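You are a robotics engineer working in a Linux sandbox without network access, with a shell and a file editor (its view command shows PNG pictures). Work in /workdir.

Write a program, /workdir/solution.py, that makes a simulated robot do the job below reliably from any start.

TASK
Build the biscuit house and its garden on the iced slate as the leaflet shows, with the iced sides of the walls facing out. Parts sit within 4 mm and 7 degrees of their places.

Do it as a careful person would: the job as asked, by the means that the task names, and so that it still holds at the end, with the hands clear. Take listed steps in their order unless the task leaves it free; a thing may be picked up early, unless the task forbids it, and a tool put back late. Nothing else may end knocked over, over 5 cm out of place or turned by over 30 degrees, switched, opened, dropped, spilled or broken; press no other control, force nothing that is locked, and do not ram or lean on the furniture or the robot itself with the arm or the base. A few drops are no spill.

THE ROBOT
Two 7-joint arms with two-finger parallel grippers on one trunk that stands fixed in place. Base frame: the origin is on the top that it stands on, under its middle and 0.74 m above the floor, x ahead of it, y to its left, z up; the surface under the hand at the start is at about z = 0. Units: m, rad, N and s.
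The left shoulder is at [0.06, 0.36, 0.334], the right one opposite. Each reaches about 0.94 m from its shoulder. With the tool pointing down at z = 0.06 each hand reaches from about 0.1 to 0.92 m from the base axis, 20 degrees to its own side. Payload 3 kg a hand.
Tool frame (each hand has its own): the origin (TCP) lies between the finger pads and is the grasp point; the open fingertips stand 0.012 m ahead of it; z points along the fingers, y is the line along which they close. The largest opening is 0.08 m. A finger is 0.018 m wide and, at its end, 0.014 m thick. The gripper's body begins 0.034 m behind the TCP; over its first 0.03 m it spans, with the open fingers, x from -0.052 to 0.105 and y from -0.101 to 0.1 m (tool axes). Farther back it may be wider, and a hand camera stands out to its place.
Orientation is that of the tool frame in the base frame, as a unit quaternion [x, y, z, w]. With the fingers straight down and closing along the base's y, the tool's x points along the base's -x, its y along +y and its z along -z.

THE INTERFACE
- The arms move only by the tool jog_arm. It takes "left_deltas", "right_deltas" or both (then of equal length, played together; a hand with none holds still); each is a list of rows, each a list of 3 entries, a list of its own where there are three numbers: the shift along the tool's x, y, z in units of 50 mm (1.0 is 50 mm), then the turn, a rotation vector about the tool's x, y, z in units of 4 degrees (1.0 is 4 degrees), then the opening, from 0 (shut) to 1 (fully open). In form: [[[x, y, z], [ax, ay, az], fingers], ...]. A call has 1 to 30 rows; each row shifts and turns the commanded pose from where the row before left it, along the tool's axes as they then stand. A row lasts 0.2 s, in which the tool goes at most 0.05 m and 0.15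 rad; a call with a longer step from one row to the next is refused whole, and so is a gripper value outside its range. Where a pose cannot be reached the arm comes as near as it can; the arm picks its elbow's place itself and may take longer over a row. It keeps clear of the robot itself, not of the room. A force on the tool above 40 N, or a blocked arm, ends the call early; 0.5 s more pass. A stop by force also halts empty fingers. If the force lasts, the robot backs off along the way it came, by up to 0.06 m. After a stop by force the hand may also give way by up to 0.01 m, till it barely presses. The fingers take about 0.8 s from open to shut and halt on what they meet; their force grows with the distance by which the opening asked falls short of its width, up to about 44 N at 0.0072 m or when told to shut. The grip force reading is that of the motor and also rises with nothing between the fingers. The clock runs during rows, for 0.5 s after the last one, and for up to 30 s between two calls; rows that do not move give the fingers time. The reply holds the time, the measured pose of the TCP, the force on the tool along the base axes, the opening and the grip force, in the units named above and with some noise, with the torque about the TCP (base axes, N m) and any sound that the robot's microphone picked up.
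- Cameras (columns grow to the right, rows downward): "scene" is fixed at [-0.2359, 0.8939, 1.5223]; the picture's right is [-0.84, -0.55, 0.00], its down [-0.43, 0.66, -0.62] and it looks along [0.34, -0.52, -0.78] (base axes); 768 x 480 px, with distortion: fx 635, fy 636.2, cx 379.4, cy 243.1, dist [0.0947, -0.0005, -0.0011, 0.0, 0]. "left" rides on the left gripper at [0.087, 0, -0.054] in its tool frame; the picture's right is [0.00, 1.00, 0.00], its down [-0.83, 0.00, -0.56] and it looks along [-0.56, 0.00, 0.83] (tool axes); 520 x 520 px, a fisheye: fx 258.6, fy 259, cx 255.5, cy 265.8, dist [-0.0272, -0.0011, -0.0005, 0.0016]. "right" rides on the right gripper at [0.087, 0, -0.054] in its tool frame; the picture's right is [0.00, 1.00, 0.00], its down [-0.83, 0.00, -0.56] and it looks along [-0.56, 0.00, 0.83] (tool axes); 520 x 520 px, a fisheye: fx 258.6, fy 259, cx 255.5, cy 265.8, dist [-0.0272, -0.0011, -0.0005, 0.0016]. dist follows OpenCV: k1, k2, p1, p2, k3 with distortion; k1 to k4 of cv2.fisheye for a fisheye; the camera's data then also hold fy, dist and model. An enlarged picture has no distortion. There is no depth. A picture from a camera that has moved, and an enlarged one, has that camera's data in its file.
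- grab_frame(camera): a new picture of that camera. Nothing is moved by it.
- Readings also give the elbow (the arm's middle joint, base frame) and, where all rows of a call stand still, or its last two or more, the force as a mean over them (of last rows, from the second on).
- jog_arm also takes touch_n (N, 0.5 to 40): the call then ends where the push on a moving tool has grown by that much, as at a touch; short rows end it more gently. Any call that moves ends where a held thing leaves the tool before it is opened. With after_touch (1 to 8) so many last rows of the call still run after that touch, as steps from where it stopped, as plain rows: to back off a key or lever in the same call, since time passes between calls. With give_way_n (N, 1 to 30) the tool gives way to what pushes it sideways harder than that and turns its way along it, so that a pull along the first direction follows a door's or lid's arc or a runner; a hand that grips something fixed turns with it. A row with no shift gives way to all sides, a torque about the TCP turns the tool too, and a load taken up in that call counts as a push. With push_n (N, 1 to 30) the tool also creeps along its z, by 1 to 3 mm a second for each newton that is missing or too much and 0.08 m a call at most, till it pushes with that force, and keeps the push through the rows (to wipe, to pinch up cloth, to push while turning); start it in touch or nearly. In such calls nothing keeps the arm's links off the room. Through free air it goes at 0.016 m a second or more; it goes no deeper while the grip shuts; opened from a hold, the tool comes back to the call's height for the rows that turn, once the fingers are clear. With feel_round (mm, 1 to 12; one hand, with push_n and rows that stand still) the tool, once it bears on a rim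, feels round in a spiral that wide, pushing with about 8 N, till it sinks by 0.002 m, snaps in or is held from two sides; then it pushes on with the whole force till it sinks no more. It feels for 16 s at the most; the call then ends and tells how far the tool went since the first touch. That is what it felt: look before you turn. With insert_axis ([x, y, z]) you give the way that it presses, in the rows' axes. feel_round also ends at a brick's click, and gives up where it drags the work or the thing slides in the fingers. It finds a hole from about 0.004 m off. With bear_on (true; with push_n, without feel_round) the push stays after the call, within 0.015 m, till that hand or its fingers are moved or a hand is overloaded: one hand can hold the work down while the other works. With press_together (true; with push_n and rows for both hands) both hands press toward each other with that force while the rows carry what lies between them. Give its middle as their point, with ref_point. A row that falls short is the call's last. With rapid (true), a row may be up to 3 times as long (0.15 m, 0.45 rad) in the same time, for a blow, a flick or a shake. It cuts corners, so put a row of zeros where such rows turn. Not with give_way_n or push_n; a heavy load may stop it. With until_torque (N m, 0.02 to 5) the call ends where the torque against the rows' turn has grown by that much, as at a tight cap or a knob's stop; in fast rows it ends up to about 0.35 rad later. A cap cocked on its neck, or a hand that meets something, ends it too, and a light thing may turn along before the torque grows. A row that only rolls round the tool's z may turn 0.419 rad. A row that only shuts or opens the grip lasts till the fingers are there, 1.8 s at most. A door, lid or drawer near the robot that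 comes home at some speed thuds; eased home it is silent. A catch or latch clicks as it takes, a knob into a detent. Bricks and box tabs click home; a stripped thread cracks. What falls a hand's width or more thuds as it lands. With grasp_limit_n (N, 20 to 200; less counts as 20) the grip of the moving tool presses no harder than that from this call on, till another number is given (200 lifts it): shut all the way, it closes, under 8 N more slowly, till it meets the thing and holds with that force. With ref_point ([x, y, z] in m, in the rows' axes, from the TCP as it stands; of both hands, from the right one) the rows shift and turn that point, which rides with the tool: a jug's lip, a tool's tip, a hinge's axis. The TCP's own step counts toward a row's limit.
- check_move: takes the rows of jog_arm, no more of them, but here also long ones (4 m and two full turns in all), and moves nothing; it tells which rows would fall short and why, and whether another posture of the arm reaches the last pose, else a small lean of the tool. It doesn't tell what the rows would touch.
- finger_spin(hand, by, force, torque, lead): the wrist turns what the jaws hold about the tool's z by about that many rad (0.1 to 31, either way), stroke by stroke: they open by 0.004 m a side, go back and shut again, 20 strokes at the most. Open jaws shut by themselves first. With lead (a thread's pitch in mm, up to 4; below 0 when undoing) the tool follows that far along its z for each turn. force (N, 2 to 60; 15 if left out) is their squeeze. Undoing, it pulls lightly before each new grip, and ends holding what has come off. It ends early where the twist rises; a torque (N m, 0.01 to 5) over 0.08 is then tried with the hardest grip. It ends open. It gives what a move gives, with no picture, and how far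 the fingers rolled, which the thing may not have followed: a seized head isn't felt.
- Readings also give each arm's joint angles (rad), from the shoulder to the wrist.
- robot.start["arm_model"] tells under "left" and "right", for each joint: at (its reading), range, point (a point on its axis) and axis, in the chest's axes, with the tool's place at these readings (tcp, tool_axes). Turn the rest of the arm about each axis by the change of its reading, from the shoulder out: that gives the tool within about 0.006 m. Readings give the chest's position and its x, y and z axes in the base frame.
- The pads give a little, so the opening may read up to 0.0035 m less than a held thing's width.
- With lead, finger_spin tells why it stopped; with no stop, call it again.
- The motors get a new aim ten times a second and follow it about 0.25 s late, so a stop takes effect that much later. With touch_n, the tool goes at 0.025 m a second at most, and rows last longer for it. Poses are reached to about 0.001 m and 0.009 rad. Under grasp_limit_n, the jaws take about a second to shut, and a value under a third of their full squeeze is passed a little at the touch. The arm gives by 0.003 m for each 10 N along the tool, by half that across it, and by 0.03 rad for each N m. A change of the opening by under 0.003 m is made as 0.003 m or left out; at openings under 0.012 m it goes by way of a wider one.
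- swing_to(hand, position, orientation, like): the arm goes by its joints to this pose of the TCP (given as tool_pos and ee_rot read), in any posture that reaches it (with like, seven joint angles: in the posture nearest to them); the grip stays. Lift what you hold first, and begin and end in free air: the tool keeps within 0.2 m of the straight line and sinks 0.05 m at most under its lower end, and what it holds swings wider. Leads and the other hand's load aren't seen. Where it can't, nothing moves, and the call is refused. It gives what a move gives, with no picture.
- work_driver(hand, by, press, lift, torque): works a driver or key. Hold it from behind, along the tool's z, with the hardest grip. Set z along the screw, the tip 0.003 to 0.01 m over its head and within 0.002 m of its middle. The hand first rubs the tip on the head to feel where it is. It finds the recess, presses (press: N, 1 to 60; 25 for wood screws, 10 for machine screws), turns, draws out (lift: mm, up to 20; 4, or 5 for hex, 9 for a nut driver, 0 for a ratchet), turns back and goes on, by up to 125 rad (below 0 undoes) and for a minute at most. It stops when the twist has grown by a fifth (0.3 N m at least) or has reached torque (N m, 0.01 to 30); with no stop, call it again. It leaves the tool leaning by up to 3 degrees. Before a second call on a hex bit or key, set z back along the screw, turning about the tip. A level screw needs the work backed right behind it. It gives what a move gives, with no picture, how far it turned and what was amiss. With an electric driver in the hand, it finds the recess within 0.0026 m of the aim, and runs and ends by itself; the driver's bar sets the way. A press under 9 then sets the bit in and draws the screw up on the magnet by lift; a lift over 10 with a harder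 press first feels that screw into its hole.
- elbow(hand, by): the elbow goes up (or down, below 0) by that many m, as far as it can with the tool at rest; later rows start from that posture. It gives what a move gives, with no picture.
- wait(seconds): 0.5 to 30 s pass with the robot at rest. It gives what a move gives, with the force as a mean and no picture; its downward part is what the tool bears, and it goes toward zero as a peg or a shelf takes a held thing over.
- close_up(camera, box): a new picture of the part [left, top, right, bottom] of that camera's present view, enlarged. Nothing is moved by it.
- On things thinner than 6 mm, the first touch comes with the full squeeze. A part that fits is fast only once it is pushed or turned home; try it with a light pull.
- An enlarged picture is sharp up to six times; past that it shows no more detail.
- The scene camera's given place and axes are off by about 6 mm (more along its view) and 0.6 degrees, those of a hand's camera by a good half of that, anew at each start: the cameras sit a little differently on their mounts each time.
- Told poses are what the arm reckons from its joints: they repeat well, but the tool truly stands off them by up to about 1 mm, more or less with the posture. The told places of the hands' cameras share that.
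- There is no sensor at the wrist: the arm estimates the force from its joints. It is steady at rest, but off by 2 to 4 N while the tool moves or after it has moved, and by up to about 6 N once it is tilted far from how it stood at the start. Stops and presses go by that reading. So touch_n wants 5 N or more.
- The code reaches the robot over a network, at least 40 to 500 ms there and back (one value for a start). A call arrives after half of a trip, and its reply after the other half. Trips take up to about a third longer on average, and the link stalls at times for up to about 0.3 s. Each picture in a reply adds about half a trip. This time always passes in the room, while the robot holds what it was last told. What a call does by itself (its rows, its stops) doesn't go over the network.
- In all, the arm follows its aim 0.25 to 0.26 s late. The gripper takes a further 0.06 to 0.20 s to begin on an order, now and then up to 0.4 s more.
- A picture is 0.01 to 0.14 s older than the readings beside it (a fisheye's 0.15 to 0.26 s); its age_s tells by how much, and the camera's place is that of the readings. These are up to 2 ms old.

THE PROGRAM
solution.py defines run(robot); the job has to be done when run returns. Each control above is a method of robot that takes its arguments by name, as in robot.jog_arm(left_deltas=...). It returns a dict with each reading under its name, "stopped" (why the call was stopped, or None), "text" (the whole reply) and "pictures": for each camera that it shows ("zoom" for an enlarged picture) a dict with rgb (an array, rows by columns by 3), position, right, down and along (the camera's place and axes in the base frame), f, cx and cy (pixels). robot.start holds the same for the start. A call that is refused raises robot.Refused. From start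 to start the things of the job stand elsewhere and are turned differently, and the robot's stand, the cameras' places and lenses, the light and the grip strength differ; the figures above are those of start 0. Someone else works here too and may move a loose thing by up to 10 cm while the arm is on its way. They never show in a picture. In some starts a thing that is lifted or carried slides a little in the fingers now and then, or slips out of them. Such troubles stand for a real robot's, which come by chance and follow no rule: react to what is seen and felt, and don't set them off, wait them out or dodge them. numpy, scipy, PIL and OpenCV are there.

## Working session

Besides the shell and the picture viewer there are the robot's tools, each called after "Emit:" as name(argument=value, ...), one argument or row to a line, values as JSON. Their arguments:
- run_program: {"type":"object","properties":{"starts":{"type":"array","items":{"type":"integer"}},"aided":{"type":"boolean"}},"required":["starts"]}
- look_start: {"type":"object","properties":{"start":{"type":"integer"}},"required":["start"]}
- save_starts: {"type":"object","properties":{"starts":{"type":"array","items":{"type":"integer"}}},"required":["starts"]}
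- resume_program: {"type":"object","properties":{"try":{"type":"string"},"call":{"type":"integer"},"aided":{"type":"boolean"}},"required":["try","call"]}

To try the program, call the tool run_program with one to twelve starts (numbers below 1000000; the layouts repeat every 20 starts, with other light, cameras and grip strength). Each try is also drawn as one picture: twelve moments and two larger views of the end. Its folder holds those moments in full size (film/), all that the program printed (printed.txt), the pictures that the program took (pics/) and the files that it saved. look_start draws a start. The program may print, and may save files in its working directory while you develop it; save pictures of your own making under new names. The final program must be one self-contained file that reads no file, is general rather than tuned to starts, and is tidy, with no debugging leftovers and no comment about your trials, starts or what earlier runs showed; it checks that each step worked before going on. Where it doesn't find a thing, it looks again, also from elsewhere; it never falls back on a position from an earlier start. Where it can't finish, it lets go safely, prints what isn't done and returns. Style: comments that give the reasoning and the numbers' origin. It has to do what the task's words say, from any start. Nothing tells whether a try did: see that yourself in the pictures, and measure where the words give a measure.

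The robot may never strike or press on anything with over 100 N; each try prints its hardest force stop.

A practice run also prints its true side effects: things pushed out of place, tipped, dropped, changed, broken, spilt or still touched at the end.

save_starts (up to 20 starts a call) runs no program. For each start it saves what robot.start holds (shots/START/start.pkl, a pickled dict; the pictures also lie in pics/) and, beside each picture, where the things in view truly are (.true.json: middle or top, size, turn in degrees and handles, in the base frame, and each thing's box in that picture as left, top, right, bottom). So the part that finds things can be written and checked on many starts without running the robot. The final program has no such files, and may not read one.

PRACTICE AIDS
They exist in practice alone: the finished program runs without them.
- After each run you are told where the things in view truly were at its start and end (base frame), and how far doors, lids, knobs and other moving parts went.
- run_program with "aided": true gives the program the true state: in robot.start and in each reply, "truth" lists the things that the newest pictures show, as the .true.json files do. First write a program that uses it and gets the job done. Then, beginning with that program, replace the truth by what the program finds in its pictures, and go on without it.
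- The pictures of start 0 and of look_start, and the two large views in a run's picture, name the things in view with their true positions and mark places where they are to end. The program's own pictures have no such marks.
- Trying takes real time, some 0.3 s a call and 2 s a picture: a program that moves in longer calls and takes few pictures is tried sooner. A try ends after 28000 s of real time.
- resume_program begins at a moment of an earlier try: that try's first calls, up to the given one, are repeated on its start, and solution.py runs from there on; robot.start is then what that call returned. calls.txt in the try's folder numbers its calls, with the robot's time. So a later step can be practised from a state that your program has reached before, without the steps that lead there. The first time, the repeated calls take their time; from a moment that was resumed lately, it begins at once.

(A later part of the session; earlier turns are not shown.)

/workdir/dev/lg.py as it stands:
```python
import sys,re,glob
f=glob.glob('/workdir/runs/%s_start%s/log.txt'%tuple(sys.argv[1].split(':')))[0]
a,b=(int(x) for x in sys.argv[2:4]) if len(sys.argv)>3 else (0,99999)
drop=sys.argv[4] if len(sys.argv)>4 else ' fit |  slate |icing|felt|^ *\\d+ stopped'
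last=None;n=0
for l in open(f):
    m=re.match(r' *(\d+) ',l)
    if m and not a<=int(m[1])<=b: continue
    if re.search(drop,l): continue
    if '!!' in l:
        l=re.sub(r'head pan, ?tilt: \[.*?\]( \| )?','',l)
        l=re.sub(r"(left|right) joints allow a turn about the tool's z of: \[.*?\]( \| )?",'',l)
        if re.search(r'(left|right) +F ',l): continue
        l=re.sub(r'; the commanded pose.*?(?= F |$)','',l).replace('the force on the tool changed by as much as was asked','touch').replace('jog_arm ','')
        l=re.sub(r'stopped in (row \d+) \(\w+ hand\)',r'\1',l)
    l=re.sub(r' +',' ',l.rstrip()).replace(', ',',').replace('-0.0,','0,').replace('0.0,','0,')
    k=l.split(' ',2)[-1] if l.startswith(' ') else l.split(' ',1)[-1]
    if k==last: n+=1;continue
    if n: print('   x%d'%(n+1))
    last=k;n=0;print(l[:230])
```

Emit:
run_program(
  starts=[152,153,154,155,156,157,158,159,160,161,162,167],
)

```text
start 152: the program ran to its end; ended at 1806 s after 901 calls; force stops 0; side effects: none; picture: runs/049_start152/film.png
truly, at the start (base frame, m): iced slate middle [0.266, -0.045, 0.014], turned 178.0 degrees; door gable middle [0.388, 0.282, 0.054], turned -89.0 degrees; biscuit wall middle [0.389, 0.153, 0.036], turned -89.0 degrees; biscuit roof middle [0.42, -0.265, 0.031], turned -90.0 degrees; biscuit fence middle [0.317, 0.317, 0.026], turned -89.0 degrees; round window gable middle [0.453, 0.283, 0.054], turned -89.0 degrees; biscuit wall middle [0.454, 0.154, 0.036], turned -89.0 degrees; biscuit roof middle [0.42, -0.36, 0.031], turned -90.0 degrees; biscuit fence middle [0.318, 0.237, 0.026], turned -89.0 degrees; wafer roll middle [0.251, 0.273, 0.024], turned 1.0 degrees; sugar snowman middle [0.293, 0.185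, 0.034], turned 94.0 degrees; chocolate stick middle [0.46, -0.445, 0.046], turned -90.0 degrees; large star biscuit middle [0.273, -0.222, 0.016], turned -102.0 degrees; medium star biscuit middle [0.261, -0.524, 0.006], turned -179.0 degrees; small star biscuit middle [0.28, -0.332, 0.016], turned -90.0 degrees; tiny star biscuit middle [0.28, -0.45, 0.016], turned -90.0 degrees
truly, at the end (base frame, m): iced slate middle [0.266, -0.045, 0.014], turned 178.0 degrees; door gable middle [0.309, -0.022, 0.06], turned 178.0 degrees; biscuit roof middle [0.346, -0.074, 0.094], turned -2.0 degrees; biscuit fence middle [0.357, 0.032, 0.032], turned -2.0 degrees; round window gable middle [0.305, -0.123, 0.06], turned -2.0 degrees; biscuit wall middle [0.261, -0.071, 0.042], turned -92.0 degrees; biscuit roof middle [0.268, -0.071, 0.094], turned -2.0 degrees; biscuit fence middle [0.265, 0.035, 0.032], turned -2.0 degrees; wafer roll middle [0.307, -0.072, 0.112], turned -2.0 degrees; sugar snowman middle [0.184, 0.019, 0.04], turned -122.0 degrees; large star biscuit middle [0.174, -0.072, 0.034], turned -137.0 degrees; medium star biscuit middle [0.175, -0.072, 0.045], turned -122.0 degrees; small star biscuit middle [0.175, -0.073, 0.056], turned -1.0 degrees; tiny star biscuit middle [0.176, -0.072, 0.067], turned -1.0 degrees; meringue tip middle [0.176, -0.072, 0.089], turned -44.0 degrees; open biscuit bag middle [0.294, -0.701, 0.121], turned -92.0 degrees
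Looking again: the fence slipped out of the fingers.
In doubt: the large star seems 1.8 mm and 15 degrees off.

start 153: the program ran to its end; ended at 1685 s after 846 calls; force stops 0; side effects: none; picture: runs/049_start153/film.png
truly, at the start (base frame, m): iced slate middle [0.292, 0.06, 0.014], turned 1.0 degrees; door gable middle [0.395, 0.402, 0.054], turned -90.0 degrees; biscuit wall middle [0.395, 0.273, 0.036], turned -90.0 degrees; biscuit roof middle [0.42, -0.165, 0.031], turned -90.0 degrees; biscuit fence middle [0.325, 0.438, 0.026], turned -90.0 degrees; round window gable middle [0.46, 0.402, 0.054], turned -90.0 degrees; biscuit wall middle [0.46, 0.273, 0.036], turned -90.0 degrees; biscuit roof middle [0.42, -0.26, 0.031], turned -90.0 degrees; biscuit fence middle [0.325, 0.358, 0.026], turned -90.0 degrees; wafer roll middle [0.259, 0.395, 0.024], turned 0.0 degrees; sugar snowman middle [0.307, 0.501, 0.024], turned 80.0 degrees; chocolate stick middle [0.46, -0.345, 0.046], turned -90.0 degrees; large star biscuit middle [0.265, -0.117, 0.015], turned -157.0 degrees; medium star biscuit middle [0.28, -0.293, 0.016], turned -90.0 degrees; small star biscuit middle [0.28, -0.232, 0.016], turned -90.0 degrees; tiny star biscuit middle [0.263, -0.424, 0.006], turned 55.0 degrees
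truly, at the end (base frame, m): iced slate middle [0.292, 0.06, 0.014], turned 1.0 degrees; door gable middle [0.251, 0.034, 0.06], turned 1.0 degrees; biscuit roof middle [0.211, 0.084, 0.094], turned 2.0 degrees; biscuit fence middle [0.207, -0.022, 0.032], turned -178.0 degrees; round window gable middle [0.248, 0.135, 0.06], turned -179.0 degrees; biscuit roof middle [0.289, 0.085, 0.094], turned 2.0 degrees; biscuit fence middle [0.299, -0.02, 0.032], turned -179.0 degrees; wafer roll middle [0.25, 0.084, 0.112], turned -178.0 degrees; sugar snowman middle [0.378, 0.0, 0.04], turned -8.0 degrees; large star biscuit middle [0.382, 0.092, 0.034], turned -59.0 degrees; medium star biscuit middle [0.381, 0.091, 0.045], turned -118.0 degrees; small star biscuit middle [0.382, 0.092, 0.056], turned -119.0 degrees; tiny star biscuit middle [0.381, 0.092, 0.067], turned -59.0 degrees; meringue tip middle [0.381, 0.091, 0.089], turned -177.0 degrees; open biscuit bag middle [0.294, -0.601, 0.121], turned -92.0 degrees; bag sealer power button middle [0.524, -0.605, 0.14], slid to -0.0 (shut 0.0, open 0.004)
truly, parts that move: bag sealer power button slides from 0 (shut) to 4 (open) mm: -0 at the start, -0 to -0 on the way, -0 at the end

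start 154: the program ran to its end; ended at 1565 s after 929 calls; force stops 0; side effects: none; picture: runs/049_start154/film.png
truly, at the start (base frame, m): iced slate middle [0.329, 0.071, 0.014], turned -11.0 degrees; door gable middle [0.395, 0.402, 0.054], turned -90.0 degrees; biscuit wall middle [0.395, 0.273, 0.036], turned -90.0 degrees; biscuit roof middle [0.42, -0.165, 0.031], turned -90.0 degrees; biscuit fence middle [0.325, 0.438, 0.026], turned -90.0 degrees; round window gable middle [0.46, 0.402, 0.054], turned -90.0 degrees; biscuit wall middle [0.46, 0.273, 0.036], turned -90.0 degrees; biscuit roof middle [0.42, -0.26, 0.031], turned -90.0 degrees; biscuit fence middle [0.325, 0.358, 0.026], turned -90.0 degrees; wafer roll middle [0.259, 0.395, 0.024], turned 0.0 degrees; sugar snowman middle [0.362, 0.504, 0.024], turned 6.0 degrees; chocolate stick middle [0.46, -0.345, 0.046], turned -90.0 degrees; large star biscuit middle [0.297, -0.154, 0.016], turned 85.0 degrees; medium star biscuit middle [0.183, -0.427, 0.006], turned 145.0 degrees; small star biscuit middle [0.28, -0.232, 0.016], turned -90.0 degrees; tiny star biscuit middle [0.266, -0.323, 0.016], turned -25.0 degrees
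truly, at the end (base frame, m): iced slate middle [0.329, 0.071, 0.014], turned -11.0 degrees; door gable middle [0.283, 0.055, 0.06], turned -11.0 degrees; biscuit wall middle [0.248, 0.113, 0.042], turned -102.0 degrees; biscuit roof middle [0.255, 0.112, 0.094], turned 169.0 degrees; biscuit fence middle [0.319, -0.009, 0.032], turned 169.0 degrees; round window gable middle [0.303, 0.154, 0.06], turned 169.0 degrees; biscuit roof middle [0.332, 0.097, 0.094], turned -11.0 degrees; biscuit fence middle [0.228, 0.01, 0.032], turned 169.0 degrees; wafer roll middle [0.293, 0.105, 0.112], turned 169.0 degrees; sugar snowman middle [0.4, -0.006, 0.04], turned -61.0 degrees; large star biscuit middle [0.423, 0.082, 0.034], turned 50.0 degrees; medium star biscuit middle [0.423, 0.082, 0.045], turned 50.0 degrees; small star biscuit middle [0.424, 0.082, 0.056], turned -130.0 degrees; tiny star biscuit middle [0.424, 0.082, 0.067], turned -72.0 degrees; meringue tip middle [0.423, 0.082, 0.089], turned -57.0 degrees; open biscuit bag middle [0.294, -0.601, 0.121], turned -92.0 degrees

start 155: the program ran to its end; ended at 1529 s after 934 calls; force stops 0; side effects: none; picture: runs/049_start155/film.png
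truly, at the start (base frame, m): iced slate middle [0.299, 0.005, 0.014], turned -14.0 degrees; door gable middle [0.395, 0.344, 0.054], turned -91.0 degrees; biscuit wall middle [0.393, 0.215, 0.036], turned -91.0 degrees; biscuit roof middle [0.42, -0.215, 0.031], turned -90.0 degrees; biscuit fence middle [0.326, 0.381, 0.026], turned -91.0 degrees; round window gable middle [0.46, 0.343, 0.054], turned -91.0 degrees; biscuit wall middle [0.458, 0.214, 0.036], turned -91.0 degrees; biscuit roof middle [0.42, -0.31, 0.031], turned -90.0 degrees; biscuit fence middle [0.325, 0.301, 0.026], turned -91.0 degrees; wafer roll middle [0.259, 0.339, 0.024], turned -1.0 degrees; sugar snowman middle [0.177, 0.212, 0.024], turned 67.0 degrees; chocolate stick middle [0.46, -0.395, 0.046], turned -90.0 degrees; large star biscuit middle [0.269, -0.2, 0.016], turned -128.0 degrees; medium star biscuit middle [0.263, -0.319, 0.016], turned 72.0 degrees; small star biscuit middle [0.252, -0.487, 0.006], turned -135.0 degrees; tiny star biscuit middle [0.28, -0.4, 0.016], turned -90.0 degrees
truly, at the end (base frame, m): iced slate middle [0.299, 0.005, 0.014], turned -14.0 degrees; door gable middle [0.253, -0.009, 0.06], turned -14.0 degrees; biscuit roof middle [0.302, 0.03, 0.094], turned -13.0 degrees; biscuit fence middle [0.284, -0.073, 0.032], turned 166.0 degrees; round window gable middle [0.276, 0.089, 0.06], turned 166.0 degrees; biscuit wall middle [0.309, 0.029, 0.042], turned 76.0 degrees; biscuit roof middle [0.226, 0.049, 0.094], turned 167.0 degrees; biscuit fence middle [0.194, -0.052, 0.032], turned 167.0 degrees; wafer roll middle [0.264, 0.041, 0.112], turned 167.0 degrees; sugar snowman middle [0.367, -0.075, 0.04], turned 107.0 degrees; large star biscuit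 middle [0.393, 0.013, 0.034], turned -134.0 degrees; medium star biscuit middle [0.393, 0.013, 0.045], turned 46.0 degrees; small star biscuit middle [0.393, 0.012, 0.056], turned 165.0 degrees; tiny star biscuit middle [0.393, 0.013, 0.067], turned -73.0 degrees; meringue tip middle [0.393, 0.012, 0.089], turned 78.0 degrees; open biscuit bag middle [0.294, -0.651, 0.121], turned -92.0 degrees
Looking again: the wafer roll slipped out of the fingers.

start 156: the program ran to its end; ended at 1465 s after 843 calls; force stops 0; side effects: none; picture: runs/049_start156/film.png
truly, at the start (base frame, m): iced slate middle [0.264, 0.073, 0.014], turned 12.0 degrees; door gable middle [0.395, 0.402, 0.054], turned -90.0 degrees; biscuit wall middle [0.395, 0.273, 0.036], turned -90.0 degrees; biscuit roof middle [0.42, -0.165, 0.031], turned -90.0 degrees; biscuit fence middle [0.325, 0.438, 0.026], turned -90.0 degrees; round window gable middle [0.46, 0.402, 0.054], turned -90.0 degrees; biscuit wall middle [0.46, 0.273, 0.036], turned -90.0 degrees; biscuit roof middle [0.42, -0.26, 0.031], turned -90.0 degrees; biscuit fence middle [0.325, 0.358, 0.026], turned -90.0 degrees; wafer roll middle [0.259, 0.395, 0.024], turned 0.0 degrees; sugar snowman middle [0.189, 0.28, 0.024], turned 28.0 degrees; chocolate stick middle [0.46, -0.345, 0.046], turned -90.0 degrees; large star biscuit middle [0.251, -0.139, 0.016], turned -161.0 degrees; medium star biscuit middle [0.28, -0.293, 0.016], turned -90.0 degrees; small star biscuit middle [0.28, -0.232, 0.016], turned -90.0 degrees; tiny star biscuit middle [0.279, -0.368, 0.016], turned -130.0 degrees
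truly, at the end (base frame, m): iced slate middle [0.264, 0.073, 0.014], turned 12.0 degrees; door gable middle [0.228, 0.042, 0.06], turned 11.0 degrees; biscuit wall middle [0.173, 0.081, 0.042], turned -78.0 degrees; biscuit roof middle [0.18, 0.082, 0.094], turned 12.0 degrees; biscuit fence middle [0.285, -0.004, 0.032], turned -168.0 degrees; round window gable middle [0.208, 0.139, 0.06], turned -168.0 degrees; biscuit wall middle [0.264, 0.1, 0.042], turned 102.0 degrees; biscuit roof middle [0.257, 0.098, 0.094], turned 12.0 degrees; biscuit fence middle [0.194, -0.023, 0.032], turned -169.0 degrees; wafer roll middle [0.218, 0.091, 0.112], turned -168.0 degrees; sugar snowman middle [0.36, 0.03, 0.04], turned -61.0 degrees; large star biscuit middle [0.346, 0.121, 0.034], turned 132.0 degrees; medium star biscuit middle [0.346, 0.121, 0.045], turned -108.0 degrees; small star biscuit middle [0.346, 0.121, 0.056], turned -108.0 degrees; tiny star biscuit middle [0.346, 0.121, 0.067], turned -169.0 degrees; meringue tip middle [0.347, 0.121, 0.089], turned -78.0 degrees
Looking again: the tiny star has shifted in the fingers.

start 157: the program ran to its end; ended at 1402 s after 730 calls; force stops 0; side effects: none; picture: runs/049_start157/film.png
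truly, at the start (base frame, m): iced slate middle [0.281, -0.042, 0.014], turned -168.0 degrees; door gable middle [0.345, 0.302, 0.054], turned -90.0 degrees; biscuit wall middle [0.345, 0.173, 0.036], turned -90.0 degrees; biscuit roof middle [0.37, -0.265, 0.031], turned -90.0 degrees; biscuit fence middle [0.275, 0.338, 0.026], turned -90.0 degrees; round window gable middle [0.41, 0.302, 0.054], turned -90.0 degrees; biscuit wall middle [0.41, 0.173, 0.036], turned -90.0 degrees; biscuit roof middle [0.37, -0.36, 0.031], turned -90.0 degrees; biscuit fence middle [0.275, 0.258, 0.026], turned -90.0 degrees; wafer roll middle [0.209, 0.295, 0.024], turned 0.0 degrees; sugar snowman middle [0.153, 0.225, 0.024], turned 91.0 degrees; chocolate stick middle [0.41, -0.445, 0.046], turned -90.0 degrees; large star biscuit middle [0.233, -0.23, 0.016], turned -114.0 degrees; medium star biscuit middle [0.23, -0.393, 0.016], turned -90.0 degrees; small star biscuit middle [0.23, -0.332, 0.016], turned -90.0 degrees; tiny star biscuit middle [0.23, -0.45, 0.016], turned -90.0 degrees
truly, at the end (base frame, m): iced slate middle [0.281, -0.042, 0.014], turned -168.0 degrees; door gable middle [0.317, -0.01, 0.06], turned -169.0 degrees; biscuit wall middle [0.283, -0.068, 0.042], turned -78.0 degrees; biscuit roof middle [0.37, -0.265, 0.031], turned -90.0 degrees; biscuit fence middle [0.275, 0.338, 0.026], turned -90.0 degrees; round window gable middle [0.338, -0.108, 0.06], turned 12.0 degrees; biscuit wall middle [0.436, -0.013, 0.024], turned 92.0 degrees; biscuit roof middle [0.37, -0.36, 0.031], turned -90.0 degrees; biscuit fence middle [0.275, 0.258, 0.026], turned -90.0 degrees; wafer roll middle [0.209, 0.295, 0.024], turned 0.0 degrees; sugar snowman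 middle [0.153, 0.225, 0.024], turned 91.0 degrees; chocolate stick middle [0.41, -0.445, 0.046], turned -90.0 degrees; large star biscuit middle [0.233, -0.23, 0.016], turned -114.0 degrees; medium star biscuit middle [0.23, -0.393, 0.016], turned -90.0 degrees; small star biscuit middle [0.23, -0.332, 0.016], turned -90.0 degrees; tiny star biscuit middle [0.23, -0.45, 0.016], turned -90.0 degrees
Looking again: the door gable slipped out of the fingers.
Looking again: the wall slipped out of the fingers.
Looking again: the wall is no longer where it was seen.
Looking again: no grasp suits the wall.
Looking again: no grasp suits the wall.
dev cap

start 158: the program ran to its end; ended at 1498 s after 919 calls; force stops 0; side effects: none; picture: runs/049_start158/film.png
truly, at the start (base frame, m): iced slate middle [0.344, 0.052, 0.014], turned -100.0 degrees; door gable middle [0.395, 0.402, 0.054], turned -90.0 degrees; biscuit wall middle [0.395, 0.273, 0.036], turned -90.0 degrees; biscuit roof middle [0.42, -0.165, 0.031], turned -90.0 degrees; biscuit fence middle [0.325, 0.438, 0.026], turned -90.0 degrees; round window gable middle [0.46, 0.402, 0.054], turned -90.0 degrees; biscuit wall middle [0.46, 0.273, 0.036], turned -90.0 degrees; biscuit roof middle [0.42, -0.26, 0.031], turned -90.0 degrees; biscuit fence middle [0.325, 0.358, 0.026], turned -90.0 degrees; wafer roll middle [0.259, 0.395, 0.024], turned 0.0 degrees; sugar snowman middle [0.312, 0.25, 0.034], turned -124.0 degrees; chocolate stick middle [0.46, -0.345, 0.046], turned -90.0 degrees; large star biscuit middle [0.28, -0.16, 0.016], turned -90.0 degrees; medium star biscuit middle [0.268, -0.429, 0.006], turned 97.0 degrees; small star biscuit middle [0.28, -0.232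, 0.016], turned -90.0 degrees; tiny star biscuit middle [0.261, -0.353, 0.016], turned 135.0 degrees
truly, at the end (base frame, m): iced slate middle [0.344, 0.052, 0.014], turned -100.0 degrees; door gable middle [0.328, 0.097, 0.06], turned -100.0 degrees; biscuit roof middle [0.384, 0.127, 0.094], turned 80.0 degrees; biscuit fence middle [0.265, 0.062, 0.032], turned 80.0 degrees; round window gable middle [0.427, 0.079, 0.06], turned 80.0 degrees; biscuit wall middle [0.368, 0.043, 0.042], turned -10.0 degrees; biscuit roof middle [0.371, 0.05, 0.094], turned -100.0 degrees; biscuit fence middle [0.282, 0.153, 0.032], turned 80.0 degrees; wafer roll middle [0.344, 0.094, 0.112], turned -100.0 degrees; sugar snowman middle [0.267, -0.021, 0.04], turned 136.0 degrees; large star biscuit middle [0.357, -0.041, 0.034], turned -161.0 degrees; medium star biscuit middle [0.357, -0.042, 0.045], turned -101.0 degrees; small star biscuit middle [0.357, -0.041, 0.056], turned -160.0 degrees; tiny star biscuit middle [0.357, -0.042, 0.067], turned 79.0 degrees; meringue tip middle [0.357, -0.042, 0.089], turned 57.0 degrees; open biscuit bag middle [0.294, -0.601, 0.121], turned -92.0 degrees

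start 159: the program ran to its end; ended at 1700 s after 864 calls; force stops 0; side effects: none; picture: runs/049_start159/film.png
truly, at the start (base frame, m): iced slate middle [0.336, 0.063, 0.014], turned 9.0 degrees; door gable middle [0.392, 0.386, 0.054], turned -91.0 degrees; biscuit wall middle [0.391, 0.257, 0.036], turned -91.0 degrees; biscuit roof middle [0.412, -0.153, 0.031], turned -93.0 degrees; biscuit fence middle [0.323, 0.423, 0.026], turned -91.0 degrees; round window gable middle [0.457, 0.385, 0.054], turned -91.0 degrees; biscuit wall middle [0.456, 0.256, 0.036], turned -91.0 degrees; biscuit roof middle [0.408, -0.248, 0.031], turned -93.0 degrees; biscuit fence middle [0.322, 0.343, 0.026], turned -91.0 degrees; wafer roll middle [0.256, 0.38, 0.024], turned -1.0 degrees; sugar snowman middle [0.316, 0.509, 0.024], turned 169.0 degrees; chocolate stick middle [0.444, -0.334, 0.046], turned -93.0 degrees; large star biscuit middle [0.454, -0.393, 0.011], turned -13.0 degrees; medium star biscuit middle [0.276, -0.427, 0.006], turned -47.0 degrees; small star biscuit middle [0.269, -0.213, 0.016], turned -93.0 degrees; tiny star biscuit middle [0.264, -0.331, 0.016], turned -93.0 degrees
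truly, at the end (base frame, m): iced slate middle [0.336, 0.063, 0.014], turned 9.0 degrees; door gable middle [0.298, 0.032, 0.06], turned 9.0 degrees; biscuit roof middle [0.252, 0.075, 0.094], turned 8.0 degrees; biscuit fence middle [0.261, -0.029, 0.032], turned -171.0 degrees; round window gable middle [0.283, 0.131, 0.06], turned -171.0 degrees; biscuit roof middle [0.329, 0.089, 0.094], turned 8.0 degrees; biscuit fence middle [0.353, -0.015, 0.032], turned -171.0 degrees; wafer roll middle [0.291, 0.082, 0.112], turned -172.0 degrees; sugar snowman middle [0.429, 0.014, 0.04], turned 150.0 degrees; large star biscuit middle [0.42, 0.106, 0.034], turned -51.0 degrees; medium star biscuit middle [0.421, 0.106, 0.045], turned -112.0 degrees; small star biscuit middle [0.421, 0.106, 0.056], turned 8.0 degrees; tiny star biscuit middle [0.42, 0.106, 0.067], turned -51.0 degrees; meringue tip middle [0.421, 0.106, 0.089], turned -170.0 degrees; open biscuit bag middle [0.294, -0.601, 0.121], turned -92.0 degrees; bag sealer power button middle [0.524, -0.605, 0.14], slid to -0.0 (shut 0.0, open 0.004)
truly, parts that move: bag sealer power button slides from 0 (shut) to 4 (open) mm: -0 at the start, -0 to -0 on the way, -0 at the end

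start 160: the program ran to its end; ended at 2050 s after 1238 calls; force stops 0; side effects: none; picture: runs/049_start160/film.png
truly, at the start (base frame, m): iced slate middle [0.339, -0.046, 0.014], turned -84.0 degrees; door gable middle [0.395, 0.302, 0.054], turned -90.0 degrees; biscuit wall middle [0.395, 0.173, 0.036], turned -90.0 degrees; biscuit roof middle [0.42, -0.265, 0.031], turned -90.0 degrees; biscuit fence middle [0.325, 0.338, 0.026], turned -90.0 degrees; round window gable middle [0.46, 0.302, 0.054], turned -90.0 degrees; biscuit wall middle [0.46, 0.173, 0.036], turned -90.0 degrees; biscuit roof middle [0.42, -0.36, 0.031], turned -90.0 degrees; biscuit fence middle [0.325, 0.258, 0.026], turned -90.0 degrees; wafer roll middle [0.259, 0.295, 0.024], turned 0.0 degrees; sugar snowman middle [0.264, 0.192, 0.034], turned 148.0 degrees; chocolate stick middle [0.46, -0.445, 0.046], turned -90.0 degrees; large star biscuit middle [0.28, -0.26, 0.016], turned -90.0 degrees; medium star biscuit middle [0.28, -0.393, 0.016], turned -90.0 degrees; small star biscuit middle [0.28, -0.332, 0.016], turned -90.0 degrees; tiny star biscuit middle [0.211, -0.532, 0.006], turned -131.0 degrees
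truly, at the end (base frame, m): iced slate middle [0.339, -0.046, 0.014], turned -84.0 degrees; door gable middle [0.31, -0.006, 0.06], turned -84.0 degrees; biscuit wall middle [0.355, 0.045, 0.042], turned -174.0 degrees; biscuit roof middle [0.357, 0.038, 0.094], turned 96.0 degrees; biscuit fence middle [0.26, -0.058, 0.032], turned 95.0 degrees; round window gable middle [0.41, 0.003, 0.06], turned 96.0 degrees; biscuit wall middle [0.365, -0.048, 0.042], turned 5.0 degrees; biscuit roof middle [0.364, -0.041, 0.094], turned 96.0 degrees; biscuit fence middle [0.251, 0.034, 0.032], turned 95.0 degrees; wafer roll middle [0.36, -0.002, 0.112], turned -84.0 degrees; sugar snowman middle [0.582, -0.252, 0.014], turned -96.0 degrees; large star biscuit middle [0.377, -0.133, 0.034], turned -142.0 degrees; medium star biscuit middle [0.376, -0.131, 0.045], turned -84.0 degrees; small star biscuit middle [0.377, -0.131, 0.056], turned -145.0 degrees; tiny star biscuit middle [0.376, -0.132, 0.067], turned 95.0 degrees; meringue tip middle [0.377, -0.131, 0.089], turned 119.0 degrees
Looking again: the wafer roll slipped out of the fingers.
Looking again: the snowman slipped out of the fingers.
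Looking again: no snowman was found.
Looking again: no snowman was found.
Stopped: no snowman was found.
dev cap

start 161: the program ran to its end; ended at 1336 s after 831 calls; force stops 0; side effects: none; picture: runs/049_start161/film.png
truly, at the start (base frame, m): iced slate middle [0.332, -0.046, 0.014], turned -100.0 degrees; door gable middle [0.395, 0.302, 0.054], turned -90.0 degrees; biscuit wall middle [0.395, 0.173, 0.036], turned -90.0 degrees; biscuit roof middle [0.42, -0.265, 0.031], turned -90.0 degrees; biscuit fence middle [0.325, 0.338, 0.026], turned -90.0 degrees; round window gable middle [0.46, 0.302, 0.054], turned -90.0 degrees; biscuit wall middle [0.46, 0.173, 0.036], turned -90.0 degrees; biscuit roof middle [0.42, -0.36, 0.031], turned -90.0 degrees; biscuit fence middle [0.325, 0.258, 0.026], turned -90.0 degrees; wafer roll middle [0.259, 0.295, 0.024], turned 0.0 degrees; sugar snowman middle [0.16, 0.254, 0.024], turned 111.0 degrees; chocolate stick middle [0.46, -0.445, 0.046], turned -90.0 degrees; large star biscuit middle [0.395, -0.449, 0.016], turned -169.0 degrees; medium star biscuit middle [0.238, -0.528, 0.006], turned 179.0 degrees; small star biscuit middle [0.258, -0.34, 0.016], turned 176.0 degrees; tiny star biscuit middle [0.28, -0.45, 0.016], turned -90.0 degrees
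truly, at the end (base frame, m): iced slate middle [0.332, -0.046, 0.014], turned -100.0 degrees; door gable middle [0.315, 0.0, 0.06], turned -100.0 degrees; biscuit roof middle [0.372, 0.029, 0.094], turned 79.0 degrees; biscuit fence middle [0.252, -0.035, 0.032], turned 79.0 degrees; round window gable middle [0.414, -0.019, 0.06], turned 80.0 degrees; biscuit wall middle [0.356, -0.056, 0.042], turned -10.0 degrees; biscuit roof middle [0.357, -0.048, 0.094], turned 79.0 degrees; biscuit fence middle [0.269, 0.054, 0.032], turned 79.0 degrees; wafer roll middle [0.365, -0.01, 0.112], turned 79.0 degrees; sugar snowman middle [0.255, -0.119, 0.04], turned -24.0 degrees; large star biscuit middle [0.345, -0.14, 0.034], turned 140.0 degrees; medium star biscuit middle [0.344, -0.14, 0.045], turned 79.0 degrees; small star biscuit middle [0.345, -0.139, 0.056], turned 141.0 degrees; tiny star biscuit middle [0.345, -0.14, 0.067], turned -160.0 degrees; meringue tip middle [0.344, -0.14, 0.089], turned 147.0 degrees; open biscuit bag middle [0.294, -0.701, 0.121], turned -92.0 degrees

start 162: the program ran to its end; ended at 1714 s after 967 calls; force stops 0; side effects: none; picture: runs/049_start162/film.png
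truly, at the start (base frame, m): iced slate middle [0.279, -0.038, 0.014], turned 95.0 degrees; door gable middle [0.395, 0.302, 0.054], turned -90.0 degrees; biscuit wall middle [0.395, 0.173, 0.036], turned -90.0 degrees; biscuit roof middle [0.42, -0.265, 0.031], turned -90.0 degrees; biscuit fence middle [0.325, 0.338, 0.026], turned -90.0 degrees; round window gable middle [0.46, 0.302, 0.054], turned -90.0 degrees; biscuit wall middle [0.46, 0.173, 0.036], turned -90.0 degrees; biscuit roof middle [0.42, -0.36, 0.031], turned -90.0 degrees; biscuit fence middle [0.325, 0.258, 0.026], turned -90.0 degrees; wafer roll middle [0.259, 0.295, 0.024], turned 0.0 degrees; sugar snowman middle [0.17, 0.259, 0.024], turned 124.0 degrees; chocolate stick middle [0.46, -0.445, 0.046], turned -90.0 degrees; large star biscuit middle [0.289, -0.237, 0.016], turned 88.0 degrees; medium star biscuit middle [0.28, -0.393, 0.016], turned -90.0 degrees; small star biscuit middle [0.28, -0.332, 0.016], turned -90.0 degrees; tiny star biscuit middle [0.256, -0.534, 0.006], turned -76.0 degrees
truly, at the end (base frame, m): iced slate middle [0.279, -0.038, 0.014], turned 95.0 degrees; door gable middle [0.307, -0.078, 0.06], turned 95.0 degrees; biscuit wall middle [0.262, -0.129, 0.042], turned 5.0 degrees; biscuit roof middle [0.26, -0.121, 0.094], turned 94.0 degrees; biscuit fence middle [0.358, -0.028, 0.032], turned -86.0 degrees; round window gable middle [0.206, -0.086, 0.06], turned -86.0 degrees; biscuit wall middle [0.253, -0.035, 0.042], turned -175.0 degrees; biscuit roof middle [0.254, -0.043, 0.094], turned -86.0 degrees; biscuit fence middle [0.366, -0.12, 0.032], turned -86.0 degrees; wafer roll middle [0.257, -0.082, 0.112], turned 94.0 degrees; sugar snowman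 middle [0.334, 0.051, 0.04], turned -137.0 degrees; large star biscuit middle [0.243, 0.05, 0.034], turned -146.0 degrees; medium star biscuit middle [0.243, 0.049, 0.045], turned 34.0 degrees; small star biscuit middle [0.243, 0.049, 0.056], turned -85.0 degrees; tiny star biscuit middle [0.243, 0.049, 0.067], turned -145.0 degrees; meringue tip middle [0.242, 0.049, 0.089], turned 95.0 degrees
Looking again: the medium star is no longer where it was seen.
Looking again: the meringue tip did not stay in its place.

start 167: the program ran to its end; ended at 1794 s after 1125 calls; force stops 0; side effects: none; picture: runs/049_start167/film.png
truly, at the start (base frame, m): iced slate middle [0.318, 0.052, 0.014], turned -28.0 degrees; door gable middle [0.395, 0.402, 0.054], turned -90.0 degrees; biscuit wall middle [0.395, 0.273, 0.036], turned -90.0 degrees; biscuit roof middle [0.42, -0.165, 0.031], turned -90.0 degrees; biscuit fence middle [0.325, 0.438, 0.026], turned -90.0 degrees; round window gable middle [0.46, 0.402, 0.054], turned -90.0 degrees; biscuit wall middle [0.46, 0.273, 0.036], turned -90.0 degrees; biscuit roof middle [0.42, -0.26, 0.031], turned -90.0 degrees; biscuit fence middle [0.325, 0.358, 0.026], turned -90.0 degrees; wafer roll middle [0.259, 0.395, 0.024], turned 0.0 degrees; sugar snowman middle [0.261, 0.268, 0.034], turned 44.0 degrees; chocolate stick middle [0.46, -0.345, 0.046], turned -90.0 degrees; large star biscuit middle [0.28, -0.16, 0.016], turned -90.0 degrees; medium star biscuit middle [0.237, -0.427, 0.006], turned 137.0 degrees; small star biscuit middle [0.264, -0.229, 0.016], turned -63.0 degrees; tiny star biscuit middle [0.269, -0.342, 0.016], turned 16.0 degrees
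truly, at the end (base frame, m): iced slate middle [0.318, 0.052, 0.014], turned -28.0 degrees; door gable middle [0.269, 0.05, 0.06], turned -28.0 degrees; biscuit roof middle [0.258, 0.113, 0.094], turned 152.0 degrees; biscuit fence middle [0.202, 0.023, 0.032], turned 152.0 degrees; round window gable middle [0.317, 0.139, 0.06], turned 152.0 degrees; biscuit wall middle [0.334, 0.073, 0.042], turned 62.0 degrees; biscuit roof middle [0.327, 0.076, 0.094], turned -28.0 degrees; biscuit fence middle [0.284, -0.02, 0.032], turned 152.0 degrees; wafer roll middle [0.293, 0.095, 0.112], turned 152.0 degrees; sugar snowman middle [0.364, -0.042, 0.04], turned 15.0 degrees; large star biscuit middle [0.412, 0.036, 0.034], turned -89.0 degrees; medium star biscuit middle [0.41, 0.036, 0.045], turned 32.0 degrees; small star biscuit middle [0.411, 0.036, 0.056], turned -147.0 degrees; tiny star biscuit middle [0.411, 0.036, 0.067], turned 153.0 degrees; meringue tip middle [0.411, 0.036, 0.089], turned 62.0 degrees; open biscuit bag middle [0.294, -0.601, 0.121], turned -92.0 degrees
Looking again: the door gable slipped out of the fingers.
Looking again: the wafer roll slipped out of the fingers.
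```

```bash
cd /workdir && ls runs | tail -14 && wc -l src/*.py && python dev/lg.py 049:158 0 100000 | grep -n -i -E "roll|slip|doubt|shift" | head -60
```

```text
048_start150
048_start151
049_start152
049_start153
049_start154
049_start155
049_start156
049_start157
049_start158
049_start159
049_start160
049_start161
049_start162
049_start167
   107 src/a_head.py
   359 src/b_shapes.py
   132 src/c_kin.py
   142 src/d_view.py
   170 src/e_arm.py
   212 src/f_slate.py
   446 src/g_parts.py
   184 src/h_paths.py
   326 src/i_grasps.py
   346 src/j_looking.py
   498 src/k_building.py
  2922 total
110: 334 == FILL wafer roll clock 511.0 real 689
113: 351 confirm wafer roll 0.72 0.98 [0.8 -0.3 -0.1 0.0 0.1 0.2]
118: 362 == FILL wafer roll clock 567.9 real 742
119: 362 PLAN wafer roll left 2.04 [1.9 -0.0 18.5 0.0 -140.0 -0.0]
121: 371 confirm wafer roll 0.31 0.59 [-4.5 -0.5 -0.4 0.5 -4.0 1.2]
122: 371 == FILL wafer roll clock 583.1 real 759
123: 371 PLAN wafer roll left 2.22 [14.2 -0.0 18.5 0.0 -140.0 -0.0]
125: 383 confirm wafer roll 0.33 0.62 [-3.8 0.4 -0.1 0.0 -0.2 -0.0]
136: 409 seated wafer roll [-0.0 0.6 0.5 -0.2 0.5 -0.1]
138: 414 remeasure wafer roll 0.64 [-0.3 0.2 -1.3 0.0 0.7 -0.1]
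139: 414 JUDGE wafer roll [-0.3 0.2 -1.3 0.0 0.7 -0.1] [0.0013 0.0125] True
184: 519 remeasure wafer roll 0.6 [-0.2 -0.1 -0.5 -0.2 -0.1 -0.2]
185: 519 JUDGE wafer roll [-0.2 -0.1 -0.5 -0.2 -0.1 -0.2] [0.0006 0.005 ] True
205: 574 remeasure wafer roll 0.61 [0.4 -0.3 -0.4 -0.1 -0.1 -0.1]
206: 574 JUDGE wafer roll [0.4 -0.3 -0.4 -0.1 -0.1 -0.1] [0.0006 0.0028] True
264: 735 remeasure wafer roll 0.6 [-0.1 0.1 -0.7 -0.1 0.1 -0.2]
265: 735 JUDGE wafer roll [-0.1 0.1 -0.7 -0.1 0.1 -0.2] [0.0007 0.0037] True
346: 917 remeasure wafer roll 0.54 [0.2 -0.1 -0.5 -0.1 -0.4 -0.4]
347: 917 JUDGE wafer roll [0.2 -0.1 -0.5 -0.1 -0.4 -0.4] [0.0005 0.0104] True
```

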